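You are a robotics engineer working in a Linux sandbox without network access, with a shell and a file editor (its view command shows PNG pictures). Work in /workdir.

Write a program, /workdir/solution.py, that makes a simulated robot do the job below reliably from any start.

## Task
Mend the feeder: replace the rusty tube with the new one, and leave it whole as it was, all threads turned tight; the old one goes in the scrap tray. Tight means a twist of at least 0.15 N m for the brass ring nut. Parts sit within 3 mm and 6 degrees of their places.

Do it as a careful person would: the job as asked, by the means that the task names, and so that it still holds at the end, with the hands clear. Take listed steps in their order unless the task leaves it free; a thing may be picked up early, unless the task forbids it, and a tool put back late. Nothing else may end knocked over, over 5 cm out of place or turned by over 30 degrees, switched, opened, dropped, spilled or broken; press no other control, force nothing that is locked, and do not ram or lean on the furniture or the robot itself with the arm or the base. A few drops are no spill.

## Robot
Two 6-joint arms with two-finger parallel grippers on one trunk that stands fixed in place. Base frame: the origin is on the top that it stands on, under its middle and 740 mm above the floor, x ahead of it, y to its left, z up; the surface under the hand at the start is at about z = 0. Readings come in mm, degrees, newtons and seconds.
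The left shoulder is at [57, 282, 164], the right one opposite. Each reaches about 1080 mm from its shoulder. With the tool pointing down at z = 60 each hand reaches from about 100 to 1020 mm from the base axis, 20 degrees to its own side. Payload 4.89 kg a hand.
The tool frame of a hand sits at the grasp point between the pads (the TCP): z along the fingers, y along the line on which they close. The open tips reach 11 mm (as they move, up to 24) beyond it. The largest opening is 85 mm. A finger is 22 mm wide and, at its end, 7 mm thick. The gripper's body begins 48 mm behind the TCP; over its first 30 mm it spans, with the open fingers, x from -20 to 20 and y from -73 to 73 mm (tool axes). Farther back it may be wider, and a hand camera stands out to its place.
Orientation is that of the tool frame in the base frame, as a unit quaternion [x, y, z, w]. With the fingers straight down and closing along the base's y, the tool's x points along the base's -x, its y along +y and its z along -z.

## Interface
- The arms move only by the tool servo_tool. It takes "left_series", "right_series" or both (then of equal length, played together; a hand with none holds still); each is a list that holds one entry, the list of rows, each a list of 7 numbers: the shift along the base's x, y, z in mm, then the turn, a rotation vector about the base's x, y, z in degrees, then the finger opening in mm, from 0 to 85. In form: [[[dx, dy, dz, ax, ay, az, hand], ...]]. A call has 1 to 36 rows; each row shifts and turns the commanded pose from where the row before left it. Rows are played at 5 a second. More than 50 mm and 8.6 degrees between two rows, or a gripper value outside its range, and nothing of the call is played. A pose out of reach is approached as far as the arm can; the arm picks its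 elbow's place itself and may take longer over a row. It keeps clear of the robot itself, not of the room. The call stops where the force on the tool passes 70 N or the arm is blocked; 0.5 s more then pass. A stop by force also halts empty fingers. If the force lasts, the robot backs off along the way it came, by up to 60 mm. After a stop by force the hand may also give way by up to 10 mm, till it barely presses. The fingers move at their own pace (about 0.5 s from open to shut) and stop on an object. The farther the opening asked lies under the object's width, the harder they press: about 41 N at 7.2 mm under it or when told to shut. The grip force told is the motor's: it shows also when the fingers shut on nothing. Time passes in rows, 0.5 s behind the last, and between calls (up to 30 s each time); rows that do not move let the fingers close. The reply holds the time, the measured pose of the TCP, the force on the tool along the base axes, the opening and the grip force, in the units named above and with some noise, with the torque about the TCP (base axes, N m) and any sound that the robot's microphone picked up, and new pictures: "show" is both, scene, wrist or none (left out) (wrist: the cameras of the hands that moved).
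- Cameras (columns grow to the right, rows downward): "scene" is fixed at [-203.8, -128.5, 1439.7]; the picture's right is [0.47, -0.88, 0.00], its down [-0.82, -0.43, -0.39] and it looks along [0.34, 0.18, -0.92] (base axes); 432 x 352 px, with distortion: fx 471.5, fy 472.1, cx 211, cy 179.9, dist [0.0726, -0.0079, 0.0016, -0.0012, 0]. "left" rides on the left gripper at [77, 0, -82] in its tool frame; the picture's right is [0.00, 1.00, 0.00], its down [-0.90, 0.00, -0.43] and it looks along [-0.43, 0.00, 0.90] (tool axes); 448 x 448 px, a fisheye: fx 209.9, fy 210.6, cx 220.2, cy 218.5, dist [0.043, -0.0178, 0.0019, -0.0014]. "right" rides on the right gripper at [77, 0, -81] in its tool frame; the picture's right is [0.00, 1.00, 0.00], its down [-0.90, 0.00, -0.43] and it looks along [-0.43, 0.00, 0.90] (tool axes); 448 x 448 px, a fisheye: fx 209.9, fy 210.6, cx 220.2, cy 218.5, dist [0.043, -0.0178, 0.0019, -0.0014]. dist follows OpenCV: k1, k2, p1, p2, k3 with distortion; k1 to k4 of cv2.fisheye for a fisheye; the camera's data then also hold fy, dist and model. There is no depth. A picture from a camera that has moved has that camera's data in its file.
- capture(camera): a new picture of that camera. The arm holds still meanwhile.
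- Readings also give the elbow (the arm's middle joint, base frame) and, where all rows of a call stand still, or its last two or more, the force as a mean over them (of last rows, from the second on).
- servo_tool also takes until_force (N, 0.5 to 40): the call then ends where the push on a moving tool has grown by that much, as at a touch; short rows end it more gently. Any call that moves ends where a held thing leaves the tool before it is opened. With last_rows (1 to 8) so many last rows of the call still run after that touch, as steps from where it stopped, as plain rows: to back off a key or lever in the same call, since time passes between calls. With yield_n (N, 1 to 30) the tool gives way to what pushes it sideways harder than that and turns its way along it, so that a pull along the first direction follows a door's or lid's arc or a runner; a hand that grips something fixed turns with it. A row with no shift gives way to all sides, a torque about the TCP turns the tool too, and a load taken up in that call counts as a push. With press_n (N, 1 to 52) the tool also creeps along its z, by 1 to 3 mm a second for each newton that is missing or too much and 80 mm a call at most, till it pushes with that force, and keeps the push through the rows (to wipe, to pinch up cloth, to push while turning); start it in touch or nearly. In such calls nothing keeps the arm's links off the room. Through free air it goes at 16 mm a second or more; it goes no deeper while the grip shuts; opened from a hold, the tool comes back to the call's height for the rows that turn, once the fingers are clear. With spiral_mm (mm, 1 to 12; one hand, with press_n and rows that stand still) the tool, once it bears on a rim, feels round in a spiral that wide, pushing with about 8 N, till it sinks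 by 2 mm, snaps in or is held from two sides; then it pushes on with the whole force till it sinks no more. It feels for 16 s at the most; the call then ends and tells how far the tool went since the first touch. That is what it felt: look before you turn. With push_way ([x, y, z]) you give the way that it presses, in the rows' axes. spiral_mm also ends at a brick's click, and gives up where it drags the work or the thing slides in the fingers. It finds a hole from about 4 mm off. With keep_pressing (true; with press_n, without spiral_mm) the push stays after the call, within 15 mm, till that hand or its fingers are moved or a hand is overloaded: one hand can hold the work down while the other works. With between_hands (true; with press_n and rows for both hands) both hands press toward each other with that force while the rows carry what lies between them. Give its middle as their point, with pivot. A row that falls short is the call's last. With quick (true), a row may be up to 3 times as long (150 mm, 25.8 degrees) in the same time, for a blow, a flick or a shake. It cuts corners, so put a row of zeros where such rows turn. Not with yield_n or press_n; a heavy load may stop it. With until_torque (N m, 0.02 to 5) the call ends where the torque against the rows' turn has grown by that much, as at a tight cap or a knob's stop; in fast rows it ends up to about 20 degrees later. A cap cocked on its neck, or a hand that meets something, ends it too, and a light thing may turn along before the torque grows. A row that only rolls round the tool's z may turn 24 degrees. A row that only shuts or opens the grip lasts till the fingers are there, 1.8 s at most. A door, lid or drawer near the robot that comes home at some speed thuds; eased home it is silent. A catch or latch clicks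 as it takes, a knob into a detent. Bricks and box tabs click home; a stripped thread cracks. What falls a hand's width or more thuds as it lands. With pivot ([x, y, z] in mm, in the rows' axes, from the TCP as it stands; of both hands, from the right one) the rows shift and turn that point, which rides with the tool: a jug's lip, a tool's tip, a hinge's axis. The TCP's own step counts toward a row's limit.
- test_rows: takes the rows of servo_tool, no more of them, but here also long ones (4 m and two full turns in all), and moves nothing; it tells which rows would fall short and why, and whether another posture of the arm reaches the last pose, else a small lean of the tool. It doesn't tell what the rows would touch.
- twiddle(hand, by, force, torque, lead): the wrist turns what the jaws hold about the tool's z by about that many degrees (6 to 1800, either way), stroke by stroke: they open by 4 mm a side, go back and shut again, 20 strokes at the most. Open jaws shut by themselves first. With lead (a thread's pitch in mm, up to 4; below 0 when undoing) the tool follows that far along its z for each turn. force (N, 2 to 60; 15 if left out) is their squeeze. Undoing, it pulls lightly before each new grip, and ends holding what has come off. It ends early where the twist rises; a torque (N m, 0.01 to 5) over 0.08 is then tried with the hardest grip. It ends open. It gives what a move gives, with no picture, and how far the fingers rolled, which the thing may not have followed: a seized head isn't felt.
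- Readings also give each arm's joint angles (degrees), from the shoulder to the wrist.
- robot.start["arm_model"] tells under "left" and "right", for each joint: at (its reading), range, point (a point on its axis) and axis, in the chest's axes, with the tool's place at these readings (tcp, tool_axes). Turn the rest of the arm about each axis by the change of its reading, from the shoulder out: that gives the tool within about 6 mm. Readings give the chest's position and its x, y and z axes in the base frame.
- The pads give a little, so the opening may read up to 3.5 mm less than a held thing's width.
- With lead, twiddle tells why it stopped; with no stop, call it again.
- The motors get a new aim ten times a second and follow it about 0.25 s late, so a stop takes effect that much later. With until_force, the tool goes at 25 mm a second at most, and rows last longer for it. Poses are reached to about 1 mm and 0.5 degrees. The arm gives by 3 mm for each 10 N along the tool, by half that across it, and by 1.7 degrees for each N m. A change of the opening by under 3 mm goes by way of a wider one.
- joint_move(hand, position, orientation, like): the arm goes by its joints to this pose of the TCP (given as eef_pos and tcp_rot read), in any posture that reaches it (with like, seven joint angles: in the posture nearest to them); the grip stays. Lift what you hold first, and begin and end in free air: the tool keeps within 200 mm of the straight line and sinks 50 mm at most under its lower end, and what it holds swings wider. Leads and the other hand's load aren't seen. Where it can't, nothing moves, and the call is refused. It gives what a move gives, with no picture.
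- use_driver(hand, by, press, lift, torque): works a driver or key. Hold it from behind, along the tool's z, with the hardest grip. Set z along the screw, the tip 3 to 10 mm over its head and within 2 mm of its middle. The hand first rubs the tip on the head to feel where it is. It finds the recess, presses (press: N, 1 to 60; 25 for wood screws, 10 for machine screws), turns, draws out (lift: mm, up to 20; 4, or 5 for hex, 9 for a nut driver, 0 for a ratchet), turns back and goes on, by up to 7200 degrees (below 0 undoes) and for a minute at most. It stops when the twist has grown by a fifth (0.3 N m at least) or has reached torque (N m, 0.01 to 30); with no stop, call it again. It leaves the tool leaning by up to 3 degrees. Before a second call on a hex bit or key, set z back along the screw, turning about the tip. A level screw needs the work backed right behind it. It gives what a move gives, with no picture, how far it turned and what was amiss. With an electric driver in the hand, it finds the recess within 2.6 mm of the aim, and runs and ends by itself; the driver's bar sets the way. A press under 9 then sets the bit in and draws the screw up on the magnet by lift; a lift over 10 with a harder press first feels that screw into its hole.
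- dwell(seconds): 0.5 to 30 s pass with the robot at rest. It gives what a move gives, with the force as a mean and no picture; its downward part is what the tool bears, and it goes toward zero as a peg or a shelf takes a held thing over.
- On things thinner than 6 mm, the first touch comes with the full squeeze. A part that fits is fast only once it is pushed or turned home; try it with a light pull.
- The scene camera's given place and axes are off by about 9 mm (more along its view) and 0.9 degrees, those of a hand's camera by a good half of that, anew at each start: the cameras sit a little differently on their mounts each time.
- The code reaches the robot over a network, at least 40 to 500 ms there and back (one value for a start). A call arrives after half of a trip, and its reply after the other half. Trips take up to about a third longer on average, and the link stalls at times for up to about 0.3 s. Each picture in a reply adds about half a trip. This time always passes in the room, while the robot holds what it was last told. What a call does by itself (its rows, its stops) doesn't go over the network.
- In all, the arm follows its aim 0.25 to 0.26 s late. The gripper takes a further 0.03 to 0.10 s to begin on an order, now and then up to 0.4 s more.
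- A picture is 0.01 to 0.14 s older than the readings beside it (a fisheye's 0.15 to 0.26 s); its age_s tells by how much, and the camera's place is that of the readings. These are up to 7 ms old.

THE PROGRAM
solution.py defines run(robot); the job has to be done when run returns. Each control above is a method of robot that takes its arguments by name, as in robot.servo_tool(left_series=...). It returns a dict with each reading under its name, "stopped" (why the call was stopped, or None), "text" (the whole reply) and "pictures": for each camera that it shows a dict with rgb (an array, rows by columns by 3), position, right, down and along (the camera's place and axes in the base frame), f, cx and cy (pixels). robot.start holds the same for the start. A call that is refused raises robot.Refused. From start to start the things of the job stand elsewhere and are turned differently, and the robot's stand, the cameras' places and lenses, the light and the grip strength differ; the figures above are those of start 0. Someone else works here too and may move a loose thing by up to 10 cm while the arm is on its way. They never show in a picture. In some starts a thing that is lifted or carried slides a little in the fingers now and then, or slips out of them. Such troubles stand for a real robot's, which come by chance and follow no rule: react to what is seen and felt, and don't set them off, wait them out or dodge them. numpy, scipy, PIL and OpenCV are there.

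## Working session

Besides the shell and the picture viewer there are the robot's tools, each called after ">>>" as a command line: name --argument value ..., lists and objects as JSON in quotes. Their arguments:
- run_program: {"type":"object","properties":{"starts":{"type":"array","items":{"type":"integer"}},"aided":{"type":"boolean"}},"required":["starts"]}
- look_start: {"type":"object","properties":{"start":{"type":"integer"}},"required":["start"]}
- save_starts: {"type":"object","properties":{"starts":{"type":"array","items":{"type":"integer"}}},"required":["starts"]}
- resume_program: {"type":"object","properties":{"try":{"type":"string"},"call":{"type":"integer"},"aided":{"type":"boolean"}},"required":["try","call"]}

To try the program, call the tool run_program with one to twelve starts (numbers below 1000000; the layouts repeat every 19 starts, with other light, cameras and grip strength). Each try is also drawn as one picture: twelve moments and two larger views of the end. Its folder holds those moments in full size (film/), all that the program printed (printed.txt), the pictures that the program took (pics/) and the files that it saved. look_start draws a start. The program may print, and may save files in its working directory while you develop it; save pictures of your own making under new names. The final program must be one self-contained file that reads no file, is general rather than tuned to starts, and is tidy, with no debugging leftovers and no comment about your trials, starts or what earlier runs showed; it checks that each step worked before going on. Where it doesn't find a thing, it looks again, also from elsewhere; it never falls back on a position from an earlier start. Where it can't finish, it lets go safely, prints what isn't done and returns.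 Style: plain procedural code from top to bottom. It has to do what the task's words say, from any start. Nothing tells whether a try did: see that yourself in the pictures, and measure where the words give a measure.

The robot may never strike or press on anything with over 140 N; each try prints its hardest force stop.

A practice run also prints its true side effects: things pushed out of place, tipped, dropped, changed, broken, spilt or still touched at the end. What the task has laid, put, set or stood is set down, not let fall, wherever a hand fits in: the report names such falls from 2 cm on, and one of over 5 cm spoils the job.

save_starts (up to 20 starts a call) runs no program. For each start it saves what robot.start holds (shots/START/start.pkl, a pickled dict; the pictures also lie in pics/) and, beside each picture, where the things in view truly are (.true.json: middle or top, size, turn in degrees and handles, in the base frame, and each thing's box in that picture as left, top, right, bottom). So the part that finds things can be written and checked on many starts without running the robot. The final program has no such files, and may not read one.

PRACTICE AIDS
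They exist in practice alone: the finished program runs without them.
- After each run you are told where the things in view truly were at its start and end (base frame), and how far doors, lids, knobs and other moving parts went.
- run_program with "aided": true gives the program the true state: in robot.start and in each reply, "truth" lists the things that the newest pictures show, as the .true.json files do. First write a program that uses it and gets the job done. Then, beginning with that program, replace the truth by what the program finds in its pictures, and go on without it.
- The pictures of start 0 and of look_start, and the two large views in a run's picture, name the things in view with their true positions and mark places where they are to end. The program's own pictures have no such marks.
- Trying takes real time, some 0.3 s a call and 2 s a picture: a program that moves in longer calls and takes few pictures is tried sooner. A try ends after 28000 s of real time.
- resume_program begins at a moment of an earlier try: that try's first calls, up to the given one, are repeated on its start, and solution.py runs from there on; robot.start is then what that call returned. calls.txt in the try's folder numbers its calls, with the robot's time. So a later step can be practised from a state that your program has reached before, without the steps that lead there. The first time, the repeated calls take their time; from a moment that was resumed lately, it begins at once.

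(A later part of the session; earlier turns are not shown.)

>>> run_program --starts '[100,101,105,107,2,14,0,21,102,104,108,110]' --aided true

```text
start 100: the program crashed; ended at 364 s after 248 calls; force stops 0; side effects: none; picture: runs/020_start100/film.png
truly, at the start (base frame, mm): new tube middle [242.0, 335.0, 69.0], turned -49.0 degrees; feeder roof middle [225.0, 70.0, 155.0], turned -90.0 degrees; red rain cap middle [225.0, 70.0, 178.0], turned -90.0 degrees; brass ring nut middle [225.0, 70.0, 206.0], turned -90.0 degrees; rusty tube middle [225.0, 70.0, 81.0], turned -90.0 degrees; scrap tray top [225.0, -108.0, 16.0], turned -90.0 degrees; leaflet middle [592.0, 476.0, 145.0], turned -90.0 degrees; feeder foot middle [225.0, 70.0, 103.0], turned -90.0 degrees
truly, at the end (base frame, mm): new tube middle [242.0, 335.0, 69.0], turned -49.0 degrees; feeder roof middle [226.0, 70.0, 155.0], turned -90.0 degrees; red rain cap middle [474.0, 42.0, 18.0], turned -54.0 degrees; brass ring nut middle [474.0, -26.0, 34.0], turned -90.0 degrees; rusty tube middle [226.0, 70.0, 81.0], turned -90.0 degrees; scrap tray top [225.0, -108.0, 16.0], turned -90.0 degrees; leaflet middle [592.0, 476.0, 145.0], turned -90.0 degrees; nut feeder job board middle [421.0, 250.0, 11.0], turned -90.0 degrees
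!! 359.0 None  ["right hand out of reach, approached as far as the arm can: row 18 (row 18: the arm would
!! 359.8 None  ["right hand out of reach, approached as far as the arm can: row 1 (row 1: the arm would m
!! 360.6 None  ["right hand out of reach, approached as far as the arm can: row 1 (row 1: the arm would m
FAIL cap d150 l85 -> ([138.0, 2.0, 25.0], 90) v8 the hand cannot get to [ 350 -150  950]
!! 362.2 None  ['right hand out of reach, approached as far as the arm can: row 4 (row 4: joint 3 at its 
!! 363.0 None  ['right hand out of reach, approached as far as the arm can: row 1 (row 1: joint 3 at its 
!! 363.8 None  ['right hand out of reach, approached as far as the arm can: row 1 (row 1: joint 3 at its 
Traceback (most recent call last):
  File "solution.py", line 1057, in run
    see_through(fetch, name)
    ~~~~~~~~~~~^^^^^^^^^^^^^
  File "solution.py", line 939, in see_through
    if step(name):
       ~~~~^^^^^^
  File "solution.py", line 812, in fetch
    pick_up(name)
    ~~~~~~~^^^^^^
  File "solution.py", line 992, in g
    try: r = f(*a, **k)
             ~^^^^^^^^^
  File "solution.py", line 766, in pick_up
    stand_up(name, sight)
    ~~~~~~~~^^^^^^^^^^^^^
  File "solution.py", line 992, in g
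    try: r = f(*a, **k)
             ~^^^^^^^^^
  File "solution.py", line 721, in stand_up
    park_right_hand()
    ~~~~~~~~~~~~~~~^^
  File "solution.py", line 680, in park_right_hand
    go(np.array([350, -150, 950]), 180, 90)
    ~~^^^^^^^^^^^^^^^^^^^^^^^^^^^^^^^^^^^^^
  File "solution.py", line 238, in go
    raise Stuck('the hand cannot get to %s' % np.round(goal))
<run_path>.Stuck: the hand cannot get to [ 350 -150  950]

During handling of the above exception, another exception occurred:

Traceback (most recent call last):
  File "solution.py", line 1061, in run
    print('FAIL', locals().get('what'), 'v%d' % locals().get('n0', 0), e); let_go(); rise(CLEAR); go(tcp(), YAW)
                                                                                                  ~~^^^^^^^^^^^^
  File "solution.py", line 238, in go
    raise Stuck('the hand cannot get to %s' % np.round(goal))
<run_path>.Stuck: the hand cannot get to [ 382. -103.  770.]

start 101: the program crashed; ended at 368 s after 200 calls; force stops 0; side effects: none; picture: runs/020_start101/film.png
truly, at the start (base frame, mm): new tube middle [275.0, 209.0, 69.0], turned -144.0 degrees; feeder roof middle [225.0, 20.0, 155.0], turned -90.0 degrees; red rain cap middle [225.0, 20.0, 178.0], turned -90.0 degrees; brass ring nut middle [225.0, 20.0, 206.0], turned -90.0 degrees; rusty tube middle [225.0, 20.0, 81.0], turned -90.0 degrees; scrap tray top [225.0, -158.0, 16.0], turned -90.0 degrees; leaflet middle [592.0, 426.0, 145.0], turned -90.0 degrees; nut feeder job board middle [421.0, 200.0, 11.0], turned -90.0 degrees
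truly, at the end (base frame, mm): new tube middle [275.0, 209.0, 69.0], turned -144.0 degrees; feeder roof middle [224.0, 20.0, 155.0], turned -87.0 degrees; red rain cap middle [225.0, 20.0, 178.0], turned -83.0 degrees; brass ring nut middle [474.0, -75.0, 34.0], turned 90.0 degrees; rusty tube middle [225.0, 20.0, 81.0], turned -90.0 degrees; scrap tray top [225.0, -158.0, 16.0], turned -90.0 degrees; leaflet middle [592.0, 426.0, 145.0], turned -90.0 degrees; nut feeder job board middle [421.0, 200.0, 11.0], turned -90.0 degrees
!! 361.7 None  ["right hand out of reach, approached as far as the arm can: row 18 (row 18: the arm would
!! 362.8 None  ["right hand out of reach, approached as far as the arm can: row 1 (row 1: the arm would m
!! 363.9 None  ["right hand out of reach, approached as far as the arm can: row 1 (row 1: the arm would m
FAIL nut d47 l0 -> ([179.0, 140.0, 19.0], 101) v7 the hand cannot get to [ 350 -150  950]
!! 365.9 None  ['right hand out of reach, approached as far as the arm can: row 5 (row 5: joint 3 at its 
!! 367.1 None  ['right hand out of reach, approached as far as the arm can: row 1 (row 1: joint 3 at its 
!! 368.2 None  ['right hand out of reach, approached as far as the arm can: row 1 (row 1: joint 3 at its 
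Traceback (most recent call last):
  File "solution.py", line 1057, in run
    see_through(fetch, name)
    ~~~~~~~~~~~^^^^^^^^^^^^^
  File "solution.py", line 939, in see_through
    if step(name):
       ~~~~^^^^^^
  File "solution.py", line 812, in fetch
    pick_up(name)
    ~~~~~~~^^^^^^
  File "solution.py", line 992, in g
    try: r = f(*a, **k)
             ~^^^^^^^^^
  File "solution.py", line 766, in pick_up
    stand_up(name, sight)
    ~~~~~~~~^^^^^^^^^^^^^
  File "solution.py", line 992, in g
    try: r = f(*a, **k)
             ~^^^^^^^^^
  File "solution.py", line 721, in stand_up
    park_right_hand()
    ~~~~~~~~~~~~~~~^^
  File "solution.py", line 680, in park_right_hand
    go(np.array([350, -150, 950]), 180, 90)
    ~~^^^^^^^^^^^^^^^^^^^^^^^^^^^^^^^^^^^^^
  File "solution.py", line 238, in go
    raise Stuck('the hand cannot get to %s' % np.round(goal))
<run_path>.Stuck: the hand cannot get to [ 350 -150  950]

During handling of the above exception, another exception occurred:

Traceback (most recent call last):
  File "solution.py", line 1061, in run
    print('FAIL', locals().get('what'), 'v%d' % locals().get('n0', 0), e); let_go(); rise(CLEAR); go(tcp(), YAW)
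                                                                                                  ~~^^^^^^^^^^^^
  File "solution.py", line 238, in go
    raise Stuck('the hand cannot get to %s' % np.round(goal))
<run_path>.Stuck: the hand cannot get to [ 380. -133.  786.]

start 105: the program ran to its end; ended at 996 s after 783 calls; force stops 0; side effects: none; picture: runs/020_start105/film.png
truly, at the start (base frame, mm): new tube middle [229.0, 226.0, 69.0], turned 142.0 degrees; feeder roof middle [225.0, 20.0, 155.0], turned -90.0 degrees; red rain cap middle [225.0, 20.0, 178.0], turned -90.0 degrees; brass ring nut middle [225.0, 20.0, 206.0], turned -90.0 degrees; rusty tube middle [225.0, 20.0, 81.0], turned -90.0 degrees; scrap tray top [225.0, -158.0, 16.0], turned -90.0 degrees; leaflet middle [592.0, 426.0, 145.0], turned -90.0 degrees; nut feeder job board middle [421.0, 200.0, 11.0], turned -90.0 degrees
truly, at the end (base frame, mm): new tube middle [222.0, 223.0, 69.0], turned 143.0 degrees; black collar middle [594.0, 21.0, 22.0], turned 84.0 degrees; feeder roof middle [341.0, 34.0, 34.0], turned -53.0 degrees; red rain cap middle [475.0, -10.0, 18.0], turned -57.0 degrees; brass ring nut middle [488.0, -80.0, 34.0], turned 176.0 degrees; rusty tube middle [224.0, 20.0, 81.0], turned -90.0 degrees; scrap tray top [225.0, -158.0, 16.0], turned -90.0 degrees; nut feeder job board middle [421.0, 200.0, 11.0], turned -90.0 degrees; feeder foot middle [225.0, 20.0, 103.0], turned -90.0 degrees; leaflet middle [592.0, 426.0, 145.0], turned -90.0 degrees; scrap tray middle [225.0, -158.0, 27.0], turned -90.0 degrees

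!! 940.8 None  ['hardest press of base, trunk or arm so far: 54 N']
!! 941.9 None  ['hardest press of base, trunk or arm so far: 54 N']
!! 943.3 None  ['hardest press of base, trunk or arm so far: 54 N']
!! 944.1 None  ['hardest press of base, trunk or arm so far: 54 N']
!! 945.0 None  ['hardest press of base, trunk or arm so far: 54 N']
!! 946.0 None  ['hardest press of base, trunk or arm so far: 54 N']
!! 948.1 None  ['hardest press of base, trunk or arm so far: 54 N']
!! 948.9 None  ['hardest press of base, trunk or arm so far: 54 N']
!! 949.7 None  ['hardest press of base, trunk or arm so far: 54 N']
!! 951.7 None  ['hardest press of base, trunk or arm so far: 54 N']
!! 953.1 None  ['hardest press of base, trunk or arm so far: 54 N']
!! 954.0 None  ['hardest press of base, trunk or arm so far: 54 N']
!! 954.8 None  ['hardest press of base, trunk or arm so far: 54 N']
!! 958.8 None  ['hardest press of base, trunk or arm so far: 54 N']
!! 960.8 None  ['hardest press of base, trunk or arm so far: 54 N']
!! 961.6 None  ['hardest press of base, trunk or arm so far: 54 N']
!! 962.9 None  ['hardest press of base, trunk or arm so far: 54 N']
!! 963.7 None  ['hardest press of base, trunk or arm so far: 54 N']
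!! 971.3 None  ['hardest press of base, trunk or arm so far: 54 N']
!! 972.1 None  ['hardest press of base, trunk or arm so far: 54 N']
!! 973.4 None  ['hardest press of base, trunk or arm so far: 54 N']
!! 974.2 None  ['hardest press of base, trunk or arm so far: 54 N']
!! 975.0 None  ['hardest press of base, trunk or arm so far: 54 N']
!! 976.6 None  ['hardest press of base, trunk or arm so far: 54 N']
!! 979.2 None  ['hardest press of base, trunk or arm so far: 54 N']
!! 980.7 None  ['hardest press of base, trunk or arm so far: 54 N']
ok collar d167 l85 -> ([269.0, -138.0, 22.0], 0) 44s
!! 982.3 collar  ['hardest press of base, trunk or arm so far: 54 N']
!! 984.1 collar  ['hardest press of base, trunk or arm so far: 54 N']
!! 986.1 collar  ['hardest press of base, trunk or arm so far: 54 N']
!! 988.9 collar  ['hardest press of base, trunk or arm so far: 54 N']
!! 990.0 collar  ['hardest press of base, trunk or arm so far: 54 N']
!! 991.8 collar  ['hardest press of base, trunk or arm so far: 54 N']
!! 993.5 collar left hand): the force on the tool changed by as much ['hardest press of base, trunk or arm so far: 54 N']
!! 994.6 None  ['hardest press of base, trunk or arm so far: 54 N']
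!! 995.6 None  ['hardest press of base, trunk or arm so far: 54 N']

start 107: the program ran to its end; ended at 1026 s after 654 calls; force stops 0; side effects: nf rusty was dropped, not set down; picture: runs/020_start107/film.png
truly, at the start (base frame, mm): new tube middle [276.0, 255.0, 69.0], turned -141.0 degrees; feeder roof middle [225.0, 20.0, 155.0], turned -90.0 degrees; red rain cap middle [225.0, 20.0, 178.0], turned -90.0 degrees; brass ring nut middle [225.0, 20.0, 206.0], turned -90.0 degrees; rusty tube middle [225.0, 20.0, 81.0], turned -90.0 degrees; scrap tray top [225.0, -158.0, 16.0], turned -90.0 degrees; leaflet middle [592.0, 426.0, 145.0], turned -90.0 degrees
truly, at the end (base frame, mm): new tube middle [382.0, -200.0, 69.0], turned 101.0 degrees; black collar middle [471.0, 81.0, 22.0], turned -24.0 degrees; feeder roof middle [594.0, 21.0, 29.0], turned -89.0 degrees; red rain cap middle [476.0, -10.0, 18.0], turned -89.0 degrees; brass ring nut middle [476.0, -75.0, 34.0], turned 90.0 degrees; rusty tube middle [357.0, -71.0, 40.0], turned -179.0 degrees; leaflet middle [592.0, 426.0, 145.0], turned -90.0 degrees; nut feeder job board middle [421.0, 200.0, 11.0], turned -90.0 degrees
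ok collar d130 l0 -> ([130.0, -0.0, 22.0], 0) 54s
ok collar d161 l0 -> ([161.0, -25.0, 22.0], 0) 54s
ok old tube d180 l0 -> ([239.0, 109.0, 40.0], 90) 69s
ok old tube d179 l0 -> ([183.0, 15.0, 40.0], 90) 68s
ok old tube d150 l25 -> ([151.0, -89.0, 40.0], 90) 60s
FAIL old tube d150 l25 -> ([151.0, -89.0, 40.0], 90) v39 there is no free place for the old tube
FAIL new tube d168 l25 -> ([232.0, -3.0, 52.0], 77) v48 there is no free place for the new tube

start 2: the program ran to its end; ended at 1415 s after 1113 calls; force stops 0; side effects: none; picture: runs/020_start2/film.png
truly, at the start (base frame, mm): new tube middle [207.0, 227.0, 69.0], turned 70.0 degrees; feeder roof middle [225.0, -30.0, 155.0], turned -90.0 degrees; red rain cap middle [225.0, -30.0, 178.0], turned -90.0 degrees; brass ring nut middle [225.0, -30.0, 206.0], turned -90.0 degrees; rusty tube middle [225.0, -30.0, 81.0], turned -90.0 degrees; scrap tray top [225.0, -208.0, 16.0], turned -90.0 degrees; leaflet middle [592.0, 376.0, 145.0], turned -90.0 degrees; nut feeder job board middle [421.0, 150.0, 11.0], turned -90.0 degrees
truly, at the end (base frame, mm): new tube middle [207.0, 227.0, 69.0], turned 70.0 degrees; feeder roof middle [384.0, -45.0, 37.0], turned -133.0 degrees; brass ring nut middle [475.0, -126.0, 34.0], turned 90.0 degrees; rusty tube middle [224.0, -30.0, 81.0], turned -90.0 degrees; scrap tray top [225.0, -208.0, 16.0], turned -90.0 degrees; leaflet middle [598.0, 377.0, 145.0], turned -89.0 degrees; nut feeder job board middle [421.0, 150.0, 11.0], turned -90.0 degrees; feeder foot middle [225.0, -30.0, 103.0], turned -90.0 degrees
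FAIL cap d158 l85 -> ([86.0, -4.0, 25.0], 90) v8 the cap cannot be picked up
ok roof d140 l0 -> ([131.0, -19.0, 37.0], 8) 46s
FAIL roof d164 l0 -> ([153.0, -2.0, 41.0], 12) v41 the roof cannot be picked up
ok collar d110 l0 -> ([96.0, 49.0, 25.0], 10) 48s
FAIL collar d174 l0 -> ? v74 the collar cannot be picked up

start 14: the program crashed; ended at 431 s after 245 calls; force stops 0; side effects: none; picture: runs/020_start14/film.png
truly, at the start (base frame, mm): new tube middle [296.0, 137.0, 69.0], turned 76.0 degrees; feeder roof middle [225.0, 20.0, 155.0], turned -90.0 degrees; red rain cap middle [225.0, 20.0, 178.0], turned -90.0 degrees; brass ring nut middle [225.0, 20.0, 206.0], turned -90.0 degrees; rusty tube middle [225.0, 20.0, 81.0], turned -90.0 degrees; scrap tray top [225.0, -158.0, 16.0], turned -90.0 degrees
truly, at the end (base frame, mm): new tube middle [296.0, 137.0, 69.0], turned 76.0 degrees; feeder roof middle [225.0, 21.0, 155.0], turned -90.0 degrees; red rain cap middle [474.0, -10.0, 18.0], turned 18.0 degrees; brass ring nut middle [474.0, -77.0, 34.0], turned 90.0 degrees; rusty tube middle [225.0, 21.0, 81.0], turned -90.0 degrees; scrap tray top [225.0, -158.0, 16.0], turned -90.0 degrees; leaflet middle [592.0, 426.0, 145.0], turned -90.0 degrees; nut feeder job board middle [421.0, 200.0, 11.0], turned -90.0 degrees
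!! 424.7 None  ["right hand out of reach, approached as far as the arm can: row 18 (row 18: the arm would
!! 425.8 None  ["right hand out of reach, approached as far as the arm can: row 1 (row 1: the arm would m
!! 426.9 None  ["right hand out of reach, approached as far as the arm can: row 1 (row 1: the arm would m
FAIL cap d150 l85 -> ([154.0, 11.0, 25.0], 90) v8 the hand cannot get to [ 350 -150  950]
!! 428.7 None  ['right hand out of reach, approached as far as the arm can: row 4 (row 4: joint 3 at its 
!! 429.8 None  ['right hand out of reach, approached as far as the arm can: row 1 (row 1: joint 3 at its 
!! 430.9 None  ['right hand out of reach, approached as far as the arm can: row 1 (row 1: joint 3 at its 
Traceback (most recent call last):
  File "solution.py", line 1057, in run
    see_through(fetch, name)
    ~~~~~~~~~~~^^^^^^^^^^^^^
  File "solution.py", line 939, in see_through
    if step(name):
       ~~~~^^^^^^
  File "solution.py", line 812, in fetch
    pick_up(name)
    ~~~~~~~^^^^^^
  File "solution.py", line 992, in g
    try: r = f(*a, **k)
             ~^^^^^^^^^
  File "solution.py", line 766, in pick_up
    stand_up(name, sight)
    ~~~~~~~~^^^^^^^^^^^^^
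  File "solution.py", line 992, in g
    try: r = f(*a, **k)
             ~^^^^^^^^^
  File "solution.py", line 721, in stand_up
    park_right_hand()
    ~~~~~~~~~~~~~~~^^
  File "solution.py", line 680, in park_right_hand
    go(np.array([350, -150, 950]), 180, 90)
    ~~^^^^^^^^^^^^^^^^^^^^^^^^^^^^^^^^^^^^^
  File "solution.py", line 238, in go
    raise Stuck('the hand cannot get to %s' % np.round(goal))
<run_path>.Stuck: the hand cannot get to [ 350 -150  950]

During handling of the above exception, another exception occurred:

Traceback (most recent call last):
  File "solution.py", line 1061, in run
    print('FAIL', locals().get('what'), 'v%d' % locals().get('n0', 0), e); let_go(); rise(CLEAR); go(tcp(), YAW)
                                                                                                  ~~^^^^^^^^^^^^
  File "solution.py", line 238, in go
    raise Stuck('the hand cannot get to %s' % np.round(goal))
<run_path>.Stuck: the hand cannot get to [ 384. -116.  776.]

start 0: the program crashed; ended at 774 s after 584 calls; force stops 0; side effects: none; picture: runs/020_start0/film.png
truly, at the start (base frame, mm): new tube middle [158.0, 192.0, 69.0], turned -54.0 degrees; feeder roof middle [225.0, 20.0, 155.0], turned -90.0 degrees; red rain cap middle [225.0, 20.0, 178.0], turned -90.0 degrees; brass ring nut middle [225.0, 20.0, 206.0], turned -90.0 degrees; rusty tube middle [225.0, 20.0, 81.0], turned -90.0 degrees; scrap tray top [225.0, -158.0, 16.0], turned -90.0 degrees; leaflet middle [592.0, 426.0, 145.0], turned -90.0 degrees; nut feeder job board middle [421.0, 200.0, 11.0], turned -90.0 degrees
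truly, at the end (base frame, mm): new tube middle [158.0, 192.0, 69.0], turned -54.0 degrees; black collar middle [474.0, 70.0, 22.0], turned -140.0 degrees; feeder roof middle [383.0, -200.0, 29.0], turned 37.0 degrees; red rain cap middle [596.0, 19.0, 18.0], turned 151.0 degrees; brass ring nut middle [478.0, -9.0, 34.0], turned -53.0 degrees; rusty tube middle [224.0, 20.0, 81.0], turned -90.0 degrees; scrap tray top [225.0, -158.0, 16.0], turned -90.0 degrees; leaflet middle [592.0, 426.0, 145.0], turned -90.0 degrees; nut feeder job board middle [421.0, 200.0, 11.0], turned -90.0 degrees
 d64 l0 -> ([197.0, -47.0, 33.0], 146) v30 there is no free place for the roof
!! 768.1 None  ["right hand out of reach, approached as far as the arm can: row 16 (row 16: the arm would
!! 769.0 None  ["right hand out of reach, approached as far as the arm can: row 1 (row 1: the arm would m
!! 769.9 None  ["right hand out of reach, approached as far as the arm can: row 1 (row 1: the arm would m
FAIL collar d182 l85 -> ([183.0, -7.0, 22.0], 180) v40 the hand cannot get to [ 350 -150  950]
!! 771.6 None  ['right hand out of reach, approached as far as the arm can: row 4 (row 4: joint 3 at its 
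!! 772.5 None  ['right hand out of reach, approached as far as the arm can: row 1 (row 1: joint 3 at its 
!! 773.4 None  ['right hand out of reach, approached as far as the arm can: row 1 (row 1: joint 3 at its 
Traceback (most recent call last):
  File "solution.py", line 1057, in run
    see_through(fetch, name)
    ~~~~~~~~~~~^^^^^^^^^^^^^
  File "solution.py", line 939, in see_through
    if step(name):
       ~~~~^^^^^^
  File "solution.py", line 812, in fetch
    pick_up(name)
    ~~~~~~~^^^^^^
  File "solution.py", line 992, in g
    try: r = f(*a, **k)
             ~^^^^^^^^^
  File "solution.py", line 766, in pick_up
    stand_up(name, sight)
    ~~~~~~~~^^^^^^^^^^^^^
  File "solution.py", line 992, in g
    try: r = f(*a, **k)
             ~^^^^^^^^^
  File "solution.py", line 721, in stand_up
    park_right_hand()
    ~~~~~~~~~~~~~~~^^
  File "solution.py", line 680, in park_right_hand
    go(np.array([350, -150, 950]), 180, 90)
    ~~^^^^^^^^^^^^^^^^^^^^^^^^^^^^^^^^^^^^^
  File "solution.py", line 238, in go
    raise Stuck('the hand cannot get to %s' % np.round(goal))
<run_path>.Stuck: the hand cannot get to [ 350 -150  950]

During handling of the above exception, another exception occurred:

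Traceback (most recent call last):
  File "solution.py", line 1061, in run
    print('FAIL', locals().get('what'), 'v%d' % locals().get('n0', 0), e); let_go(); rise(CLEAR); go(tcp(), YAW)
                                                                                                  ~~^^^^^^^^^^^^
  File "solution.py", line 238, in go
    raise Stuck('the hand cannot get to %s' % np.round(goal))
<run_path>.Stuck: the hand cannot get to [389. -81. 736.]

start 21: the program crashed; ended at 544 s after 338 calls; force stops 0; side effects: none; picture: runs/020_start21/film.png
truly, at the start (base frame, mm): new tube middle [207.0, 227.0, 69.0], turned 70.0 degrees; feeder roof middle [225.0, -30.0, 155.0], turned -90.0 degrees; red rain cap middle [225.0, -30.0, 178.0], turned -90.0 degrees; brass ring nut middle [225.0, -30.0, 206.0], turned -90.0 degrees; rusty tube middle [225.0, -30.0, 81.0], turned -90.0 degrees; scrap tray top [225.0, -208.0, 16.0], turned -90.0 degrees
truly, at the end (base frame, mm): new tube middle [207.0, 227.0, 69.0], turned 70.0 degrees; black collar middle [475.0, 23.0, 22.0], turned 176.0 degrees; feeder roof middle [597.0, -31.0, 29.0], turned -91.0 degrees; red rain cap middle [477.0, -61.0, 18.0], turned -90.0 degrees; brass ring nut middle [475.0, -126.0, 34.0], turned -90.0 degrees; rusty tube middle [226.0, -30.0, 81.0], turned -90.0 degrees; scrap tray top [225.0, -208.0, 16.0], turned -90.0 degrees; leaflet middle [592.0, 376.0, 145.0], turned -90.0 degrees; nut feeder job board middle [421.0, 150.0, 11.0], turned -90.0 degrees
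ok collar d164 l85 -> ([164.0, -65.0, 22.0], 0) 53s
!! 538.3 None  ["right hand out of reach, approached as far as the arm can: row 16 (row 16: the arm would
!! 539.3 None  ["right hand out of reach, approached as far as the arm can: row 1 (row 1: the arm would m
!! 540.3 None  ["right hand out of reach, approached as far as the arm can: row 1 (row 1: the arm would m
FAIL collar d150 l85 -> ([150.0, 16.0, 22.0], 180) v17 the hand cannot get to [ 350 -150  950]
!! 542.1 None  ['right hand out of reach, approached as far as the arm can: row 5 (row 5: joint 3 at its 
!! 543.2 None  ['right hand out of reach, approached as far as the arm can: row 1 (row 1: joint 3 at its 
!! 544.2 None  ['right hand out of reach, approached as far as the arm can: row 1 (row 1: joint 3 at its 
Traceback (most recent call last):
  File "solution.py", line 1057, in run
    see_through(fetch, name)
    ~~~~~~~~~~~^^^^^^^^^^^^^
  File "solution.py", line 939, in see_through
    if step(name):
       ~~~~^^^^^^
  File "solution.py", line 812, in fetch
    pick_up(name)
    ~~~~~~~^^^^^^
  File "solution.py", line 992, in g
    try: r = f(*a, **k)
             ~^^^^^^^^^
  File "solution.py", line 766, in pick_up
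    stand_up(name, sight)
    ~~~~~~~~^^^^^^^^^^^^^
  File "solution.py", line 992, in g
    try: r = f(*a, **k)
             ~^^^^^^^^^
  File "solution.py", line 721, in stand_up
    park_right_hand()
    ~~~~~~~~~~~~~~~^^
  File "solution.py", line 680, in park_right_hand
    go(np.array([350, -150, 950]), 180, 90)
    ~~^^^^^^^^^^^^^^^^^^^^^^^^^^^^^^^^^^^^^
  File "solution.py", line 238, in go
    raise Stuck('the hand cannot get to %s' % np.round(goal))
<run_path>.Stuck: the hand cannot get to [ 350 -150  950]

During handling of the above exception, another exception occurred:

Traceback (most recent call last):
  File "solution.py", line 1061, in run
    print('FAIL', locals().get('what'), 'v%d' % locals().get('n0', 0), e); let_go(); rise(CLEAR); go(tcp(), YAW)
                                                                                                  ~~^^^^^^^^^^^^
  File "solution.py", line 238, in go
    raise Stuck('the hand cannot get to %s' % np.round(goal))
<run_path>.Stuck: the hand cannot get to [390. -96. 732.]

start 102: the program crashed; ended at 424 s after 286 calls; force stops 0; side effects: none; picture: runs/020_start102/film.png
truly, at the start (base frame, mm): new tube middle [258.0, 159.0, 69.0], turned 137.0 degrees; feeder roof middle [225.0, 20.0, 155.0], turned -90.0 degrees; red rain cap middle [225.0, 20.0, 178.0], turned -90.0 degrees; brass ring nut middle [225.0, 20.0, 206.0], turned -90.0 degrees; rusty tube middle [225.0, 20.0, 81.0], turned -90.0 degrees; scrap tray top [225.0, -158.0, 16.0], turned -90.0 degrees; leaflet middle [592.0, 426.0, 145.0], turned -90.0 degrees; nut feeder job board middle [421.0, 200.0, 11.0], turned -90.0 degrees
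truly, at the end (base frame, mm): new tube middle [258.0, 159.0, 69.0], turned 137.0 degrees; feeder roof middle [225.0, 20.0, 155.0], turned -90.0 degrees; red rain cap middle [597.0, 20.0, 18.0], turned -54.0 degrees; brass ring nut middle [476.0, -74.0, 34.0], turned -90.0 degrees; rusty tube middle [225.0, 20.0, 81.0], turned -90.0 degrees; scrap tray top [225.0, -158.0, 16.0], turned -90.0 degrees; leaflet middle [592.0, 426.0, 145.0], turned -90.0 degrees; nut feeder job board middle [421.0, 200.0, 11.0], turned -90.0 degrees
ok cap d150 l85 -> ([149.0, -24.0, 18.0], 0) 43s
!! 418.6 None  ["right hand out of reach, approached as far as the arm can: row 18 (row 18: the arm would
!! 419.4 None  ["right hand out of reach, approached as far as the arm can: row 1 (row 1: the arm would m
!! 420.3 None  ["right hand out of reach, approached as far as the arm can: row 1 (row 1: the arm would m
FAIL cap d150 l85 -> ([218.0, -29.0, 25.0], 90) v15 the hand cannot get to [ 350 -150  950]
!! 421.8 None  ['right hand out of reach, approached as far as the arm can: row 4 (row 4: joint 3 at its 
!! 422.6 None  ['right hand out of reach, approached as far as the arm can: row 1 (row 1: joint 3 at its 
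!! 423.5 None  ['right hand out of reach, approached as far as the arm can: row 1 (row 1: joint 3 at its 
Traceback (most recent call last):
  File "solution.py", line 1057, in run
    see_through(fetch, name)
    ~~~~~~~~~~~^^^^^^^^^^^^^
  File "solution.py", line 939, in see_through
    if step(name):
       ~~~~^^^^^^
  File "solution.py", line 812, in fetch
    pick_up(name)
    ~~~~~~~^^^^^^
  File "solution.py", line 992, in g
    try: r = f(*a, **k)
             ~^^^^^^^^^
  File "solution.py", line 766, in pick_up
    stand_up(name, sight)
    ~~~~~~~~^^^^^^^^^^^^^
  File "solution.py", line 992, in g
    try: r = f(*a, **k)
             ~^^^^^^^^^
  File "solution.py", line 721, in stand_up
    park_right_hand()
    ~~~~~~~~~~~~~~~^^
  File "solution.py", line 680, in park_right_hand
    go(np.array([350, -150, 950]), 180, 90)
    ~~^^^^^^^^^^^^^^^^^^^^^^^^^^^^^^^^^^^^^
  File "solution.py", line 238, in go
    raise Stuck('the hand cannot get to %s' % np.round(goal))
<run_path>.Stuck: the hand cannot get to [ 350 -150  950]

During handling of the above exception, another exception occurred:

Traceback (most recent call last):
  File "solution.py", line 1061, in run
    print('FAIL', locals().get('what'), 'v%d' % locals().get('n0', 0), e); let_go(); rise(CLEAR); go(tcp(), YAW)
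                                                                                                  ~~^^^^^^^^^^^^
  File "solution.py", line 238, in go
    raise Stuck('the hand cannot get to %s' % np.round(goal))
<run_path>.Stuck: the hand cannot get to [ 407. -108.  790.]

start 104: the program crashed; ended at 336 s after 260 calls; force stops 0; side effects: none; picture: runs/020_start104/film.png
truly, at the start (base frame, mm): new tube middle [231.0, 111.0, 69.0], turned 123.0 degrees; feeder roof middle [275.0, -130.0, 155.0], turned -90.0 degrees; red rain cap middle [275.0, -130.0, 178.0], turned -90.0 degrees; brass ring nut middle [275.0, -130.0, 206.0], turned -90.0 degrees; rusty tube middle [275.0, -130.0, 81.0], turned -90.0 degrees; scrap tray top [275.0, -308.0, 16.0], turned -90.0 degrees; nut feeder job board middle [471.0, 50.0, 11.0], turned -90.0 degrees
truly, at the end (base frame, mm): new tube middle [231.0, 111.0, 69.0], turned 123.0 degrees; feeder roof middle [274.0, -130.0, 155.0], turned -96.0 degrees; rusty tube middle [274.0, -129.0, 81.0], turned -93.0 degrees; scrap tray top [275.0, -308.0, 16.0], turned -90.0 degrees
!! 180.1 nut left hand): the held thing left the tool; the comman []
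!! 196.0 nut left hand): the held thing left the tool; the comman []
!! 212.9 nut left hand): the held thing left the tool; the comman []
!! 234.1 nut left hand): the held thing left the tool; the comman []
!! 250.2 nut left hand): the held thing left the tool; the comman []
FAIL None v0 it does not work out with the nut
FAIL cap d129 l0 -> ([128.0, -5.0, 18.0], 0) v12 the cap is nowhere to be seen
!! 334.1 None  ['left hand out of reach, approached as far as the arm can: row 4 (row 4: joint 6 at its e
!! 334.9 None  ['left hand out of reach, approached as far as the arm can: row 1 (row 1: joint 6 at its e
!! 335.6 None  ['left hand out of reach, approached as far as the arm can: row 1 (row 1: joint 6 at its e
Traceback (most recent call last):
  File "solution.py", line 1057, in run
    see_through(fetch, name)
    ~~~~~~~~~~~^^^^^^^^^^^^^
  File "solution.py", line 939, in see_through
    if step(name):
       ~~~~^^^^^^
  File "solution.py", line 812, in fetch
    pick_up(name)
    ~~~~~~~^^^^^^
  File "solution.py", line 992, in g
    try: r = f(*a, **k)
             ~^^^^^^^^^
  File "solution.py", line 748, in pick_up
    sight = find(name)
  File "solution.py", line 992, in g
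    try: r = f(*a, **k)
             ~^^^^^^^^^
  File "solution.py", line 511, in find
    raise Stuck('the %s is nowhere to be seen' % name)
<run_path>.Stuck: the cap is nowhere to be seen

During handling of the above exception, another exception occurred:

Traceback (most recent call last):
  File "solution.py", line 1061, in run
    print('FAIL', locals().get('what'), 'v%d' % locals().get('n0', 0), e); let_go(); rise(CLEAR); go(tcp(), YAW)
                                                                                                  ~~^^^^^^^^^^^^
  File "solution.py", line 238, in go
    raise Stuck('the hand cannot get to %s' % np.round(goal))
<run_path>.Stuck: the hand cannot get to [120. 742. 260.]

start 108: the program crashed; ended at 459 s after 314 calls; force stops 0; side effects: none; picture: runs/020_start108/film.png
truly, at the start (base frame, mm): new tube middle [262.0, 222.0, 69.0], turned 50.0 degrees; feeder roof middle [225.0, 20.0, 155.0], turned -90.0 degrees; red rain cap middle [225.0, 20.0, 178.0], turned -90.0 degrees; brass ring nut middle [225.0, 20.0, 206.0], turned -90.0 degrees; rusty tube middle [225.0, 20.0, 81.0], turned -90.0 degrees; scrap tray top [225.0, -158.0, 16.0], turned -90.0 degrees; leaflet middle [592.0, 426.0, 145.0], turned -90.0 degrees; nut feeder job board middle [421.0, 200.0, 11.0], turned -90.0 degrees
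truly, at the end (base frame, mm): new tube middle [262.0, 222.0, 69.0], turned 50.0 degrees; feeder roof middle [225.0, 19.0, 155.0], turned -90.0 degrees; red rain cap middle [225.0, 19.0, 178.0], turned -90.0 degrees; brass ring nut middle [475.0, -75.0, 34.0], turned -90.0 degrees; rusty tube middle [225.0, 19.0, 81.0], turned -90.0 degrees; scrap tray top [225.0, -158.0, 16.0], turned -90.0 degrees; leaflet middle [592.0, 426.0, 145.0], turned -90.0 degrees; nut feeder job board middle [421.0, 200.0, 11.0], turned -90.0 degrees
 -> ([78.0, 24.0, 34.0], 0) 80s
ok nut d186 l0 -> ([186.0, 11.0, 34.0], 0) 46s
!! 453.7 None  ["right hand out of reach, approached as far as the arm can: row 18 (row 18: the arm would
!! 454.6 None  ["right hand out of reach, approached as far as the arm can: row 1 (row 1: the arm would m
!! 455.5 None  ["right hand out of reach, approached as far as the arm can: row 1 (row 1: the arm would m
FAIL nut d166 l0 -> ([187.0, 130.0, 19.0], 101) v22 the hand cannot get to [ 350 -150  950]
!! 457.2 None  ['right hand out of reach, approached as far as the arm can: row 5 (row 5: joint 3 at its 
!! 458.3 None  ['right hand out of reach, approached as far as the arm can: row 1 (row 1: joint 3 at its 
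!! 459.2 None  ['right hand out of reach, approached as far as the arm can: row 1 (row 1: joint 3 at its 
Traceback (most recent call last):
  File "solution.py", line 1057, in run
    see_through(fetch, name)
    ~~~~~~~~~~~^^^^^^^^^^^^^
  File "solution.py", line 939, in see_through
    if step(name):
       ~~~~^^^^^^
  File "solution.py", line 812, in fetch
    pick_up(name)
    ~~~~~~~^^^^^^
  File "solution.py", line 992, in g
    try: r = f(*a, **k)
             ~^^^^^^^^^
  File "solution.py", line 766, in pick_up
    stand_up(name, sight)
    ~~~~~~~~^^^^^^^^^^^^^
  File "solution.py", line 992, in g
    try: r = f(*a, **k)
             ~^^^^^^^^^
  File "solution.py", line 721, in stand_up
    park_right_hand()
    ~~~~~~~~~~~~~~~^^
  File "solution.py", line 680, in park_right_hand
    go(np.array([350, -150, 950]), 180, 90)
    ~~^^^^^^^^^^^^^^^^^^^^^^^^^^^^^^^^^^^^^
  File "solution.py", line 238, in go
    raise Stuck('the hand cannot get to %s' % np.round(goal))
<run_path>.Stuck: the hand cannot get to [ 350 -150  950]

During handling of the above exception, another exception occurred:

Traceback (most recent call last):
  File "solution.py", line 1061, in run
    print('FAIL', locals().get('what'), 'v%d' % locals().get('n0', 0), e); let_go(); rise(CLEAR); go(tcp(), YAW)
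                                                                                                  ~~^^^^^^^^^^^^
  File "solution.py", line 238, in go
    raise Stuck('the hand cannot get to %s' % np.round(goal))
<run_path>.Stuck: the hand cannot get to [ 378. -135.  799.]

start 110: the program ran to its end; ended at 1236 s after 1014 calls; force stops 0; side effects: none; picture: runs/020_start110/film.png
truly, at the start (base frame, mm): new tube middle [160.0, 154.0, 69.0], turned 95.0 degrees; feeder roof middle [225.0, 20.0, 155.0], turned -90.0 degrees; red rain cap middle [225.0, 20.0, 178.0], turned -90.0 degrees; brass ring nut middle [225.0, 20.0, 206.0], turned -90.0 degrees; rusty tube middle [225.0, 20.0, 81.0], turned -90.0 degrees; scrap tray top [225.0, -158.0, 16.0], turned -90.0 degrees; leaflet middle [592.0, 426.0, 145.0], turned -90.0 degrees; nut feeder job board middle [421.0, 200.0, 11.0], turned -90.0 degrees
truly, at the end (base frame, mm): new tube middle [354.0, 24.0, 69.0], turned -146.0 degrees; black collar middle [475.0, 72.0, 22.0], turned -96.0 degrees; feeder roof middle [598.0, 20.0, 29.0], turned -90.0 degrees; red rain cap middle [535.0, -19.0, 18.0], turned -89.0 degrees; brass ring nut middle [476.0, -77.0, 34.0], turned 90.0 degrees; rusty tube middle [388.0, 288.0, 40.0], turned 179.0 degrees; scrap tray top [225.0, -158.0, 16.0], turned -90.0 degrees; feeder foot middle [225.0, 20.0, 103.0], turned -90.0 degrees; nut feeder job board middle [421.0, 200.0, 11.0], turned -90.0 degrees; scrap tray middle [225.0, -158.0, 27.0], turned -90.0 degrees
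ok collar d77 l0 -> ([84.0, 0.0, 27.0], 14) 93s
ok collar d186 l0 -> ([186.0, 24.0, 22.0], 0) 48s
ok old tube d96 l0 -> ([184.0, -17.0, 40.0], 90) 55s
ok old tube d154 l25 -> ([151.0, -24.0, 40.0], 90) 62s
ok old tube d159 l0 -> ([159.0, -12.0, 40.0], 90) 61s
ok new tube d145 l0 -> ([145.0, -10.0, 69.0], 0) 392s
ok new tube d182 l0 -> ([183.0, -5.0, 69.0], 0) 44s
ok new tube d123 l0 -> ([129.0, 5.0, 69.0], 0) 42s
FAIL new tube d123 l0 -> ([129.0, 5.0, 69.0], 0) v84 there is no free place for the new tube
```

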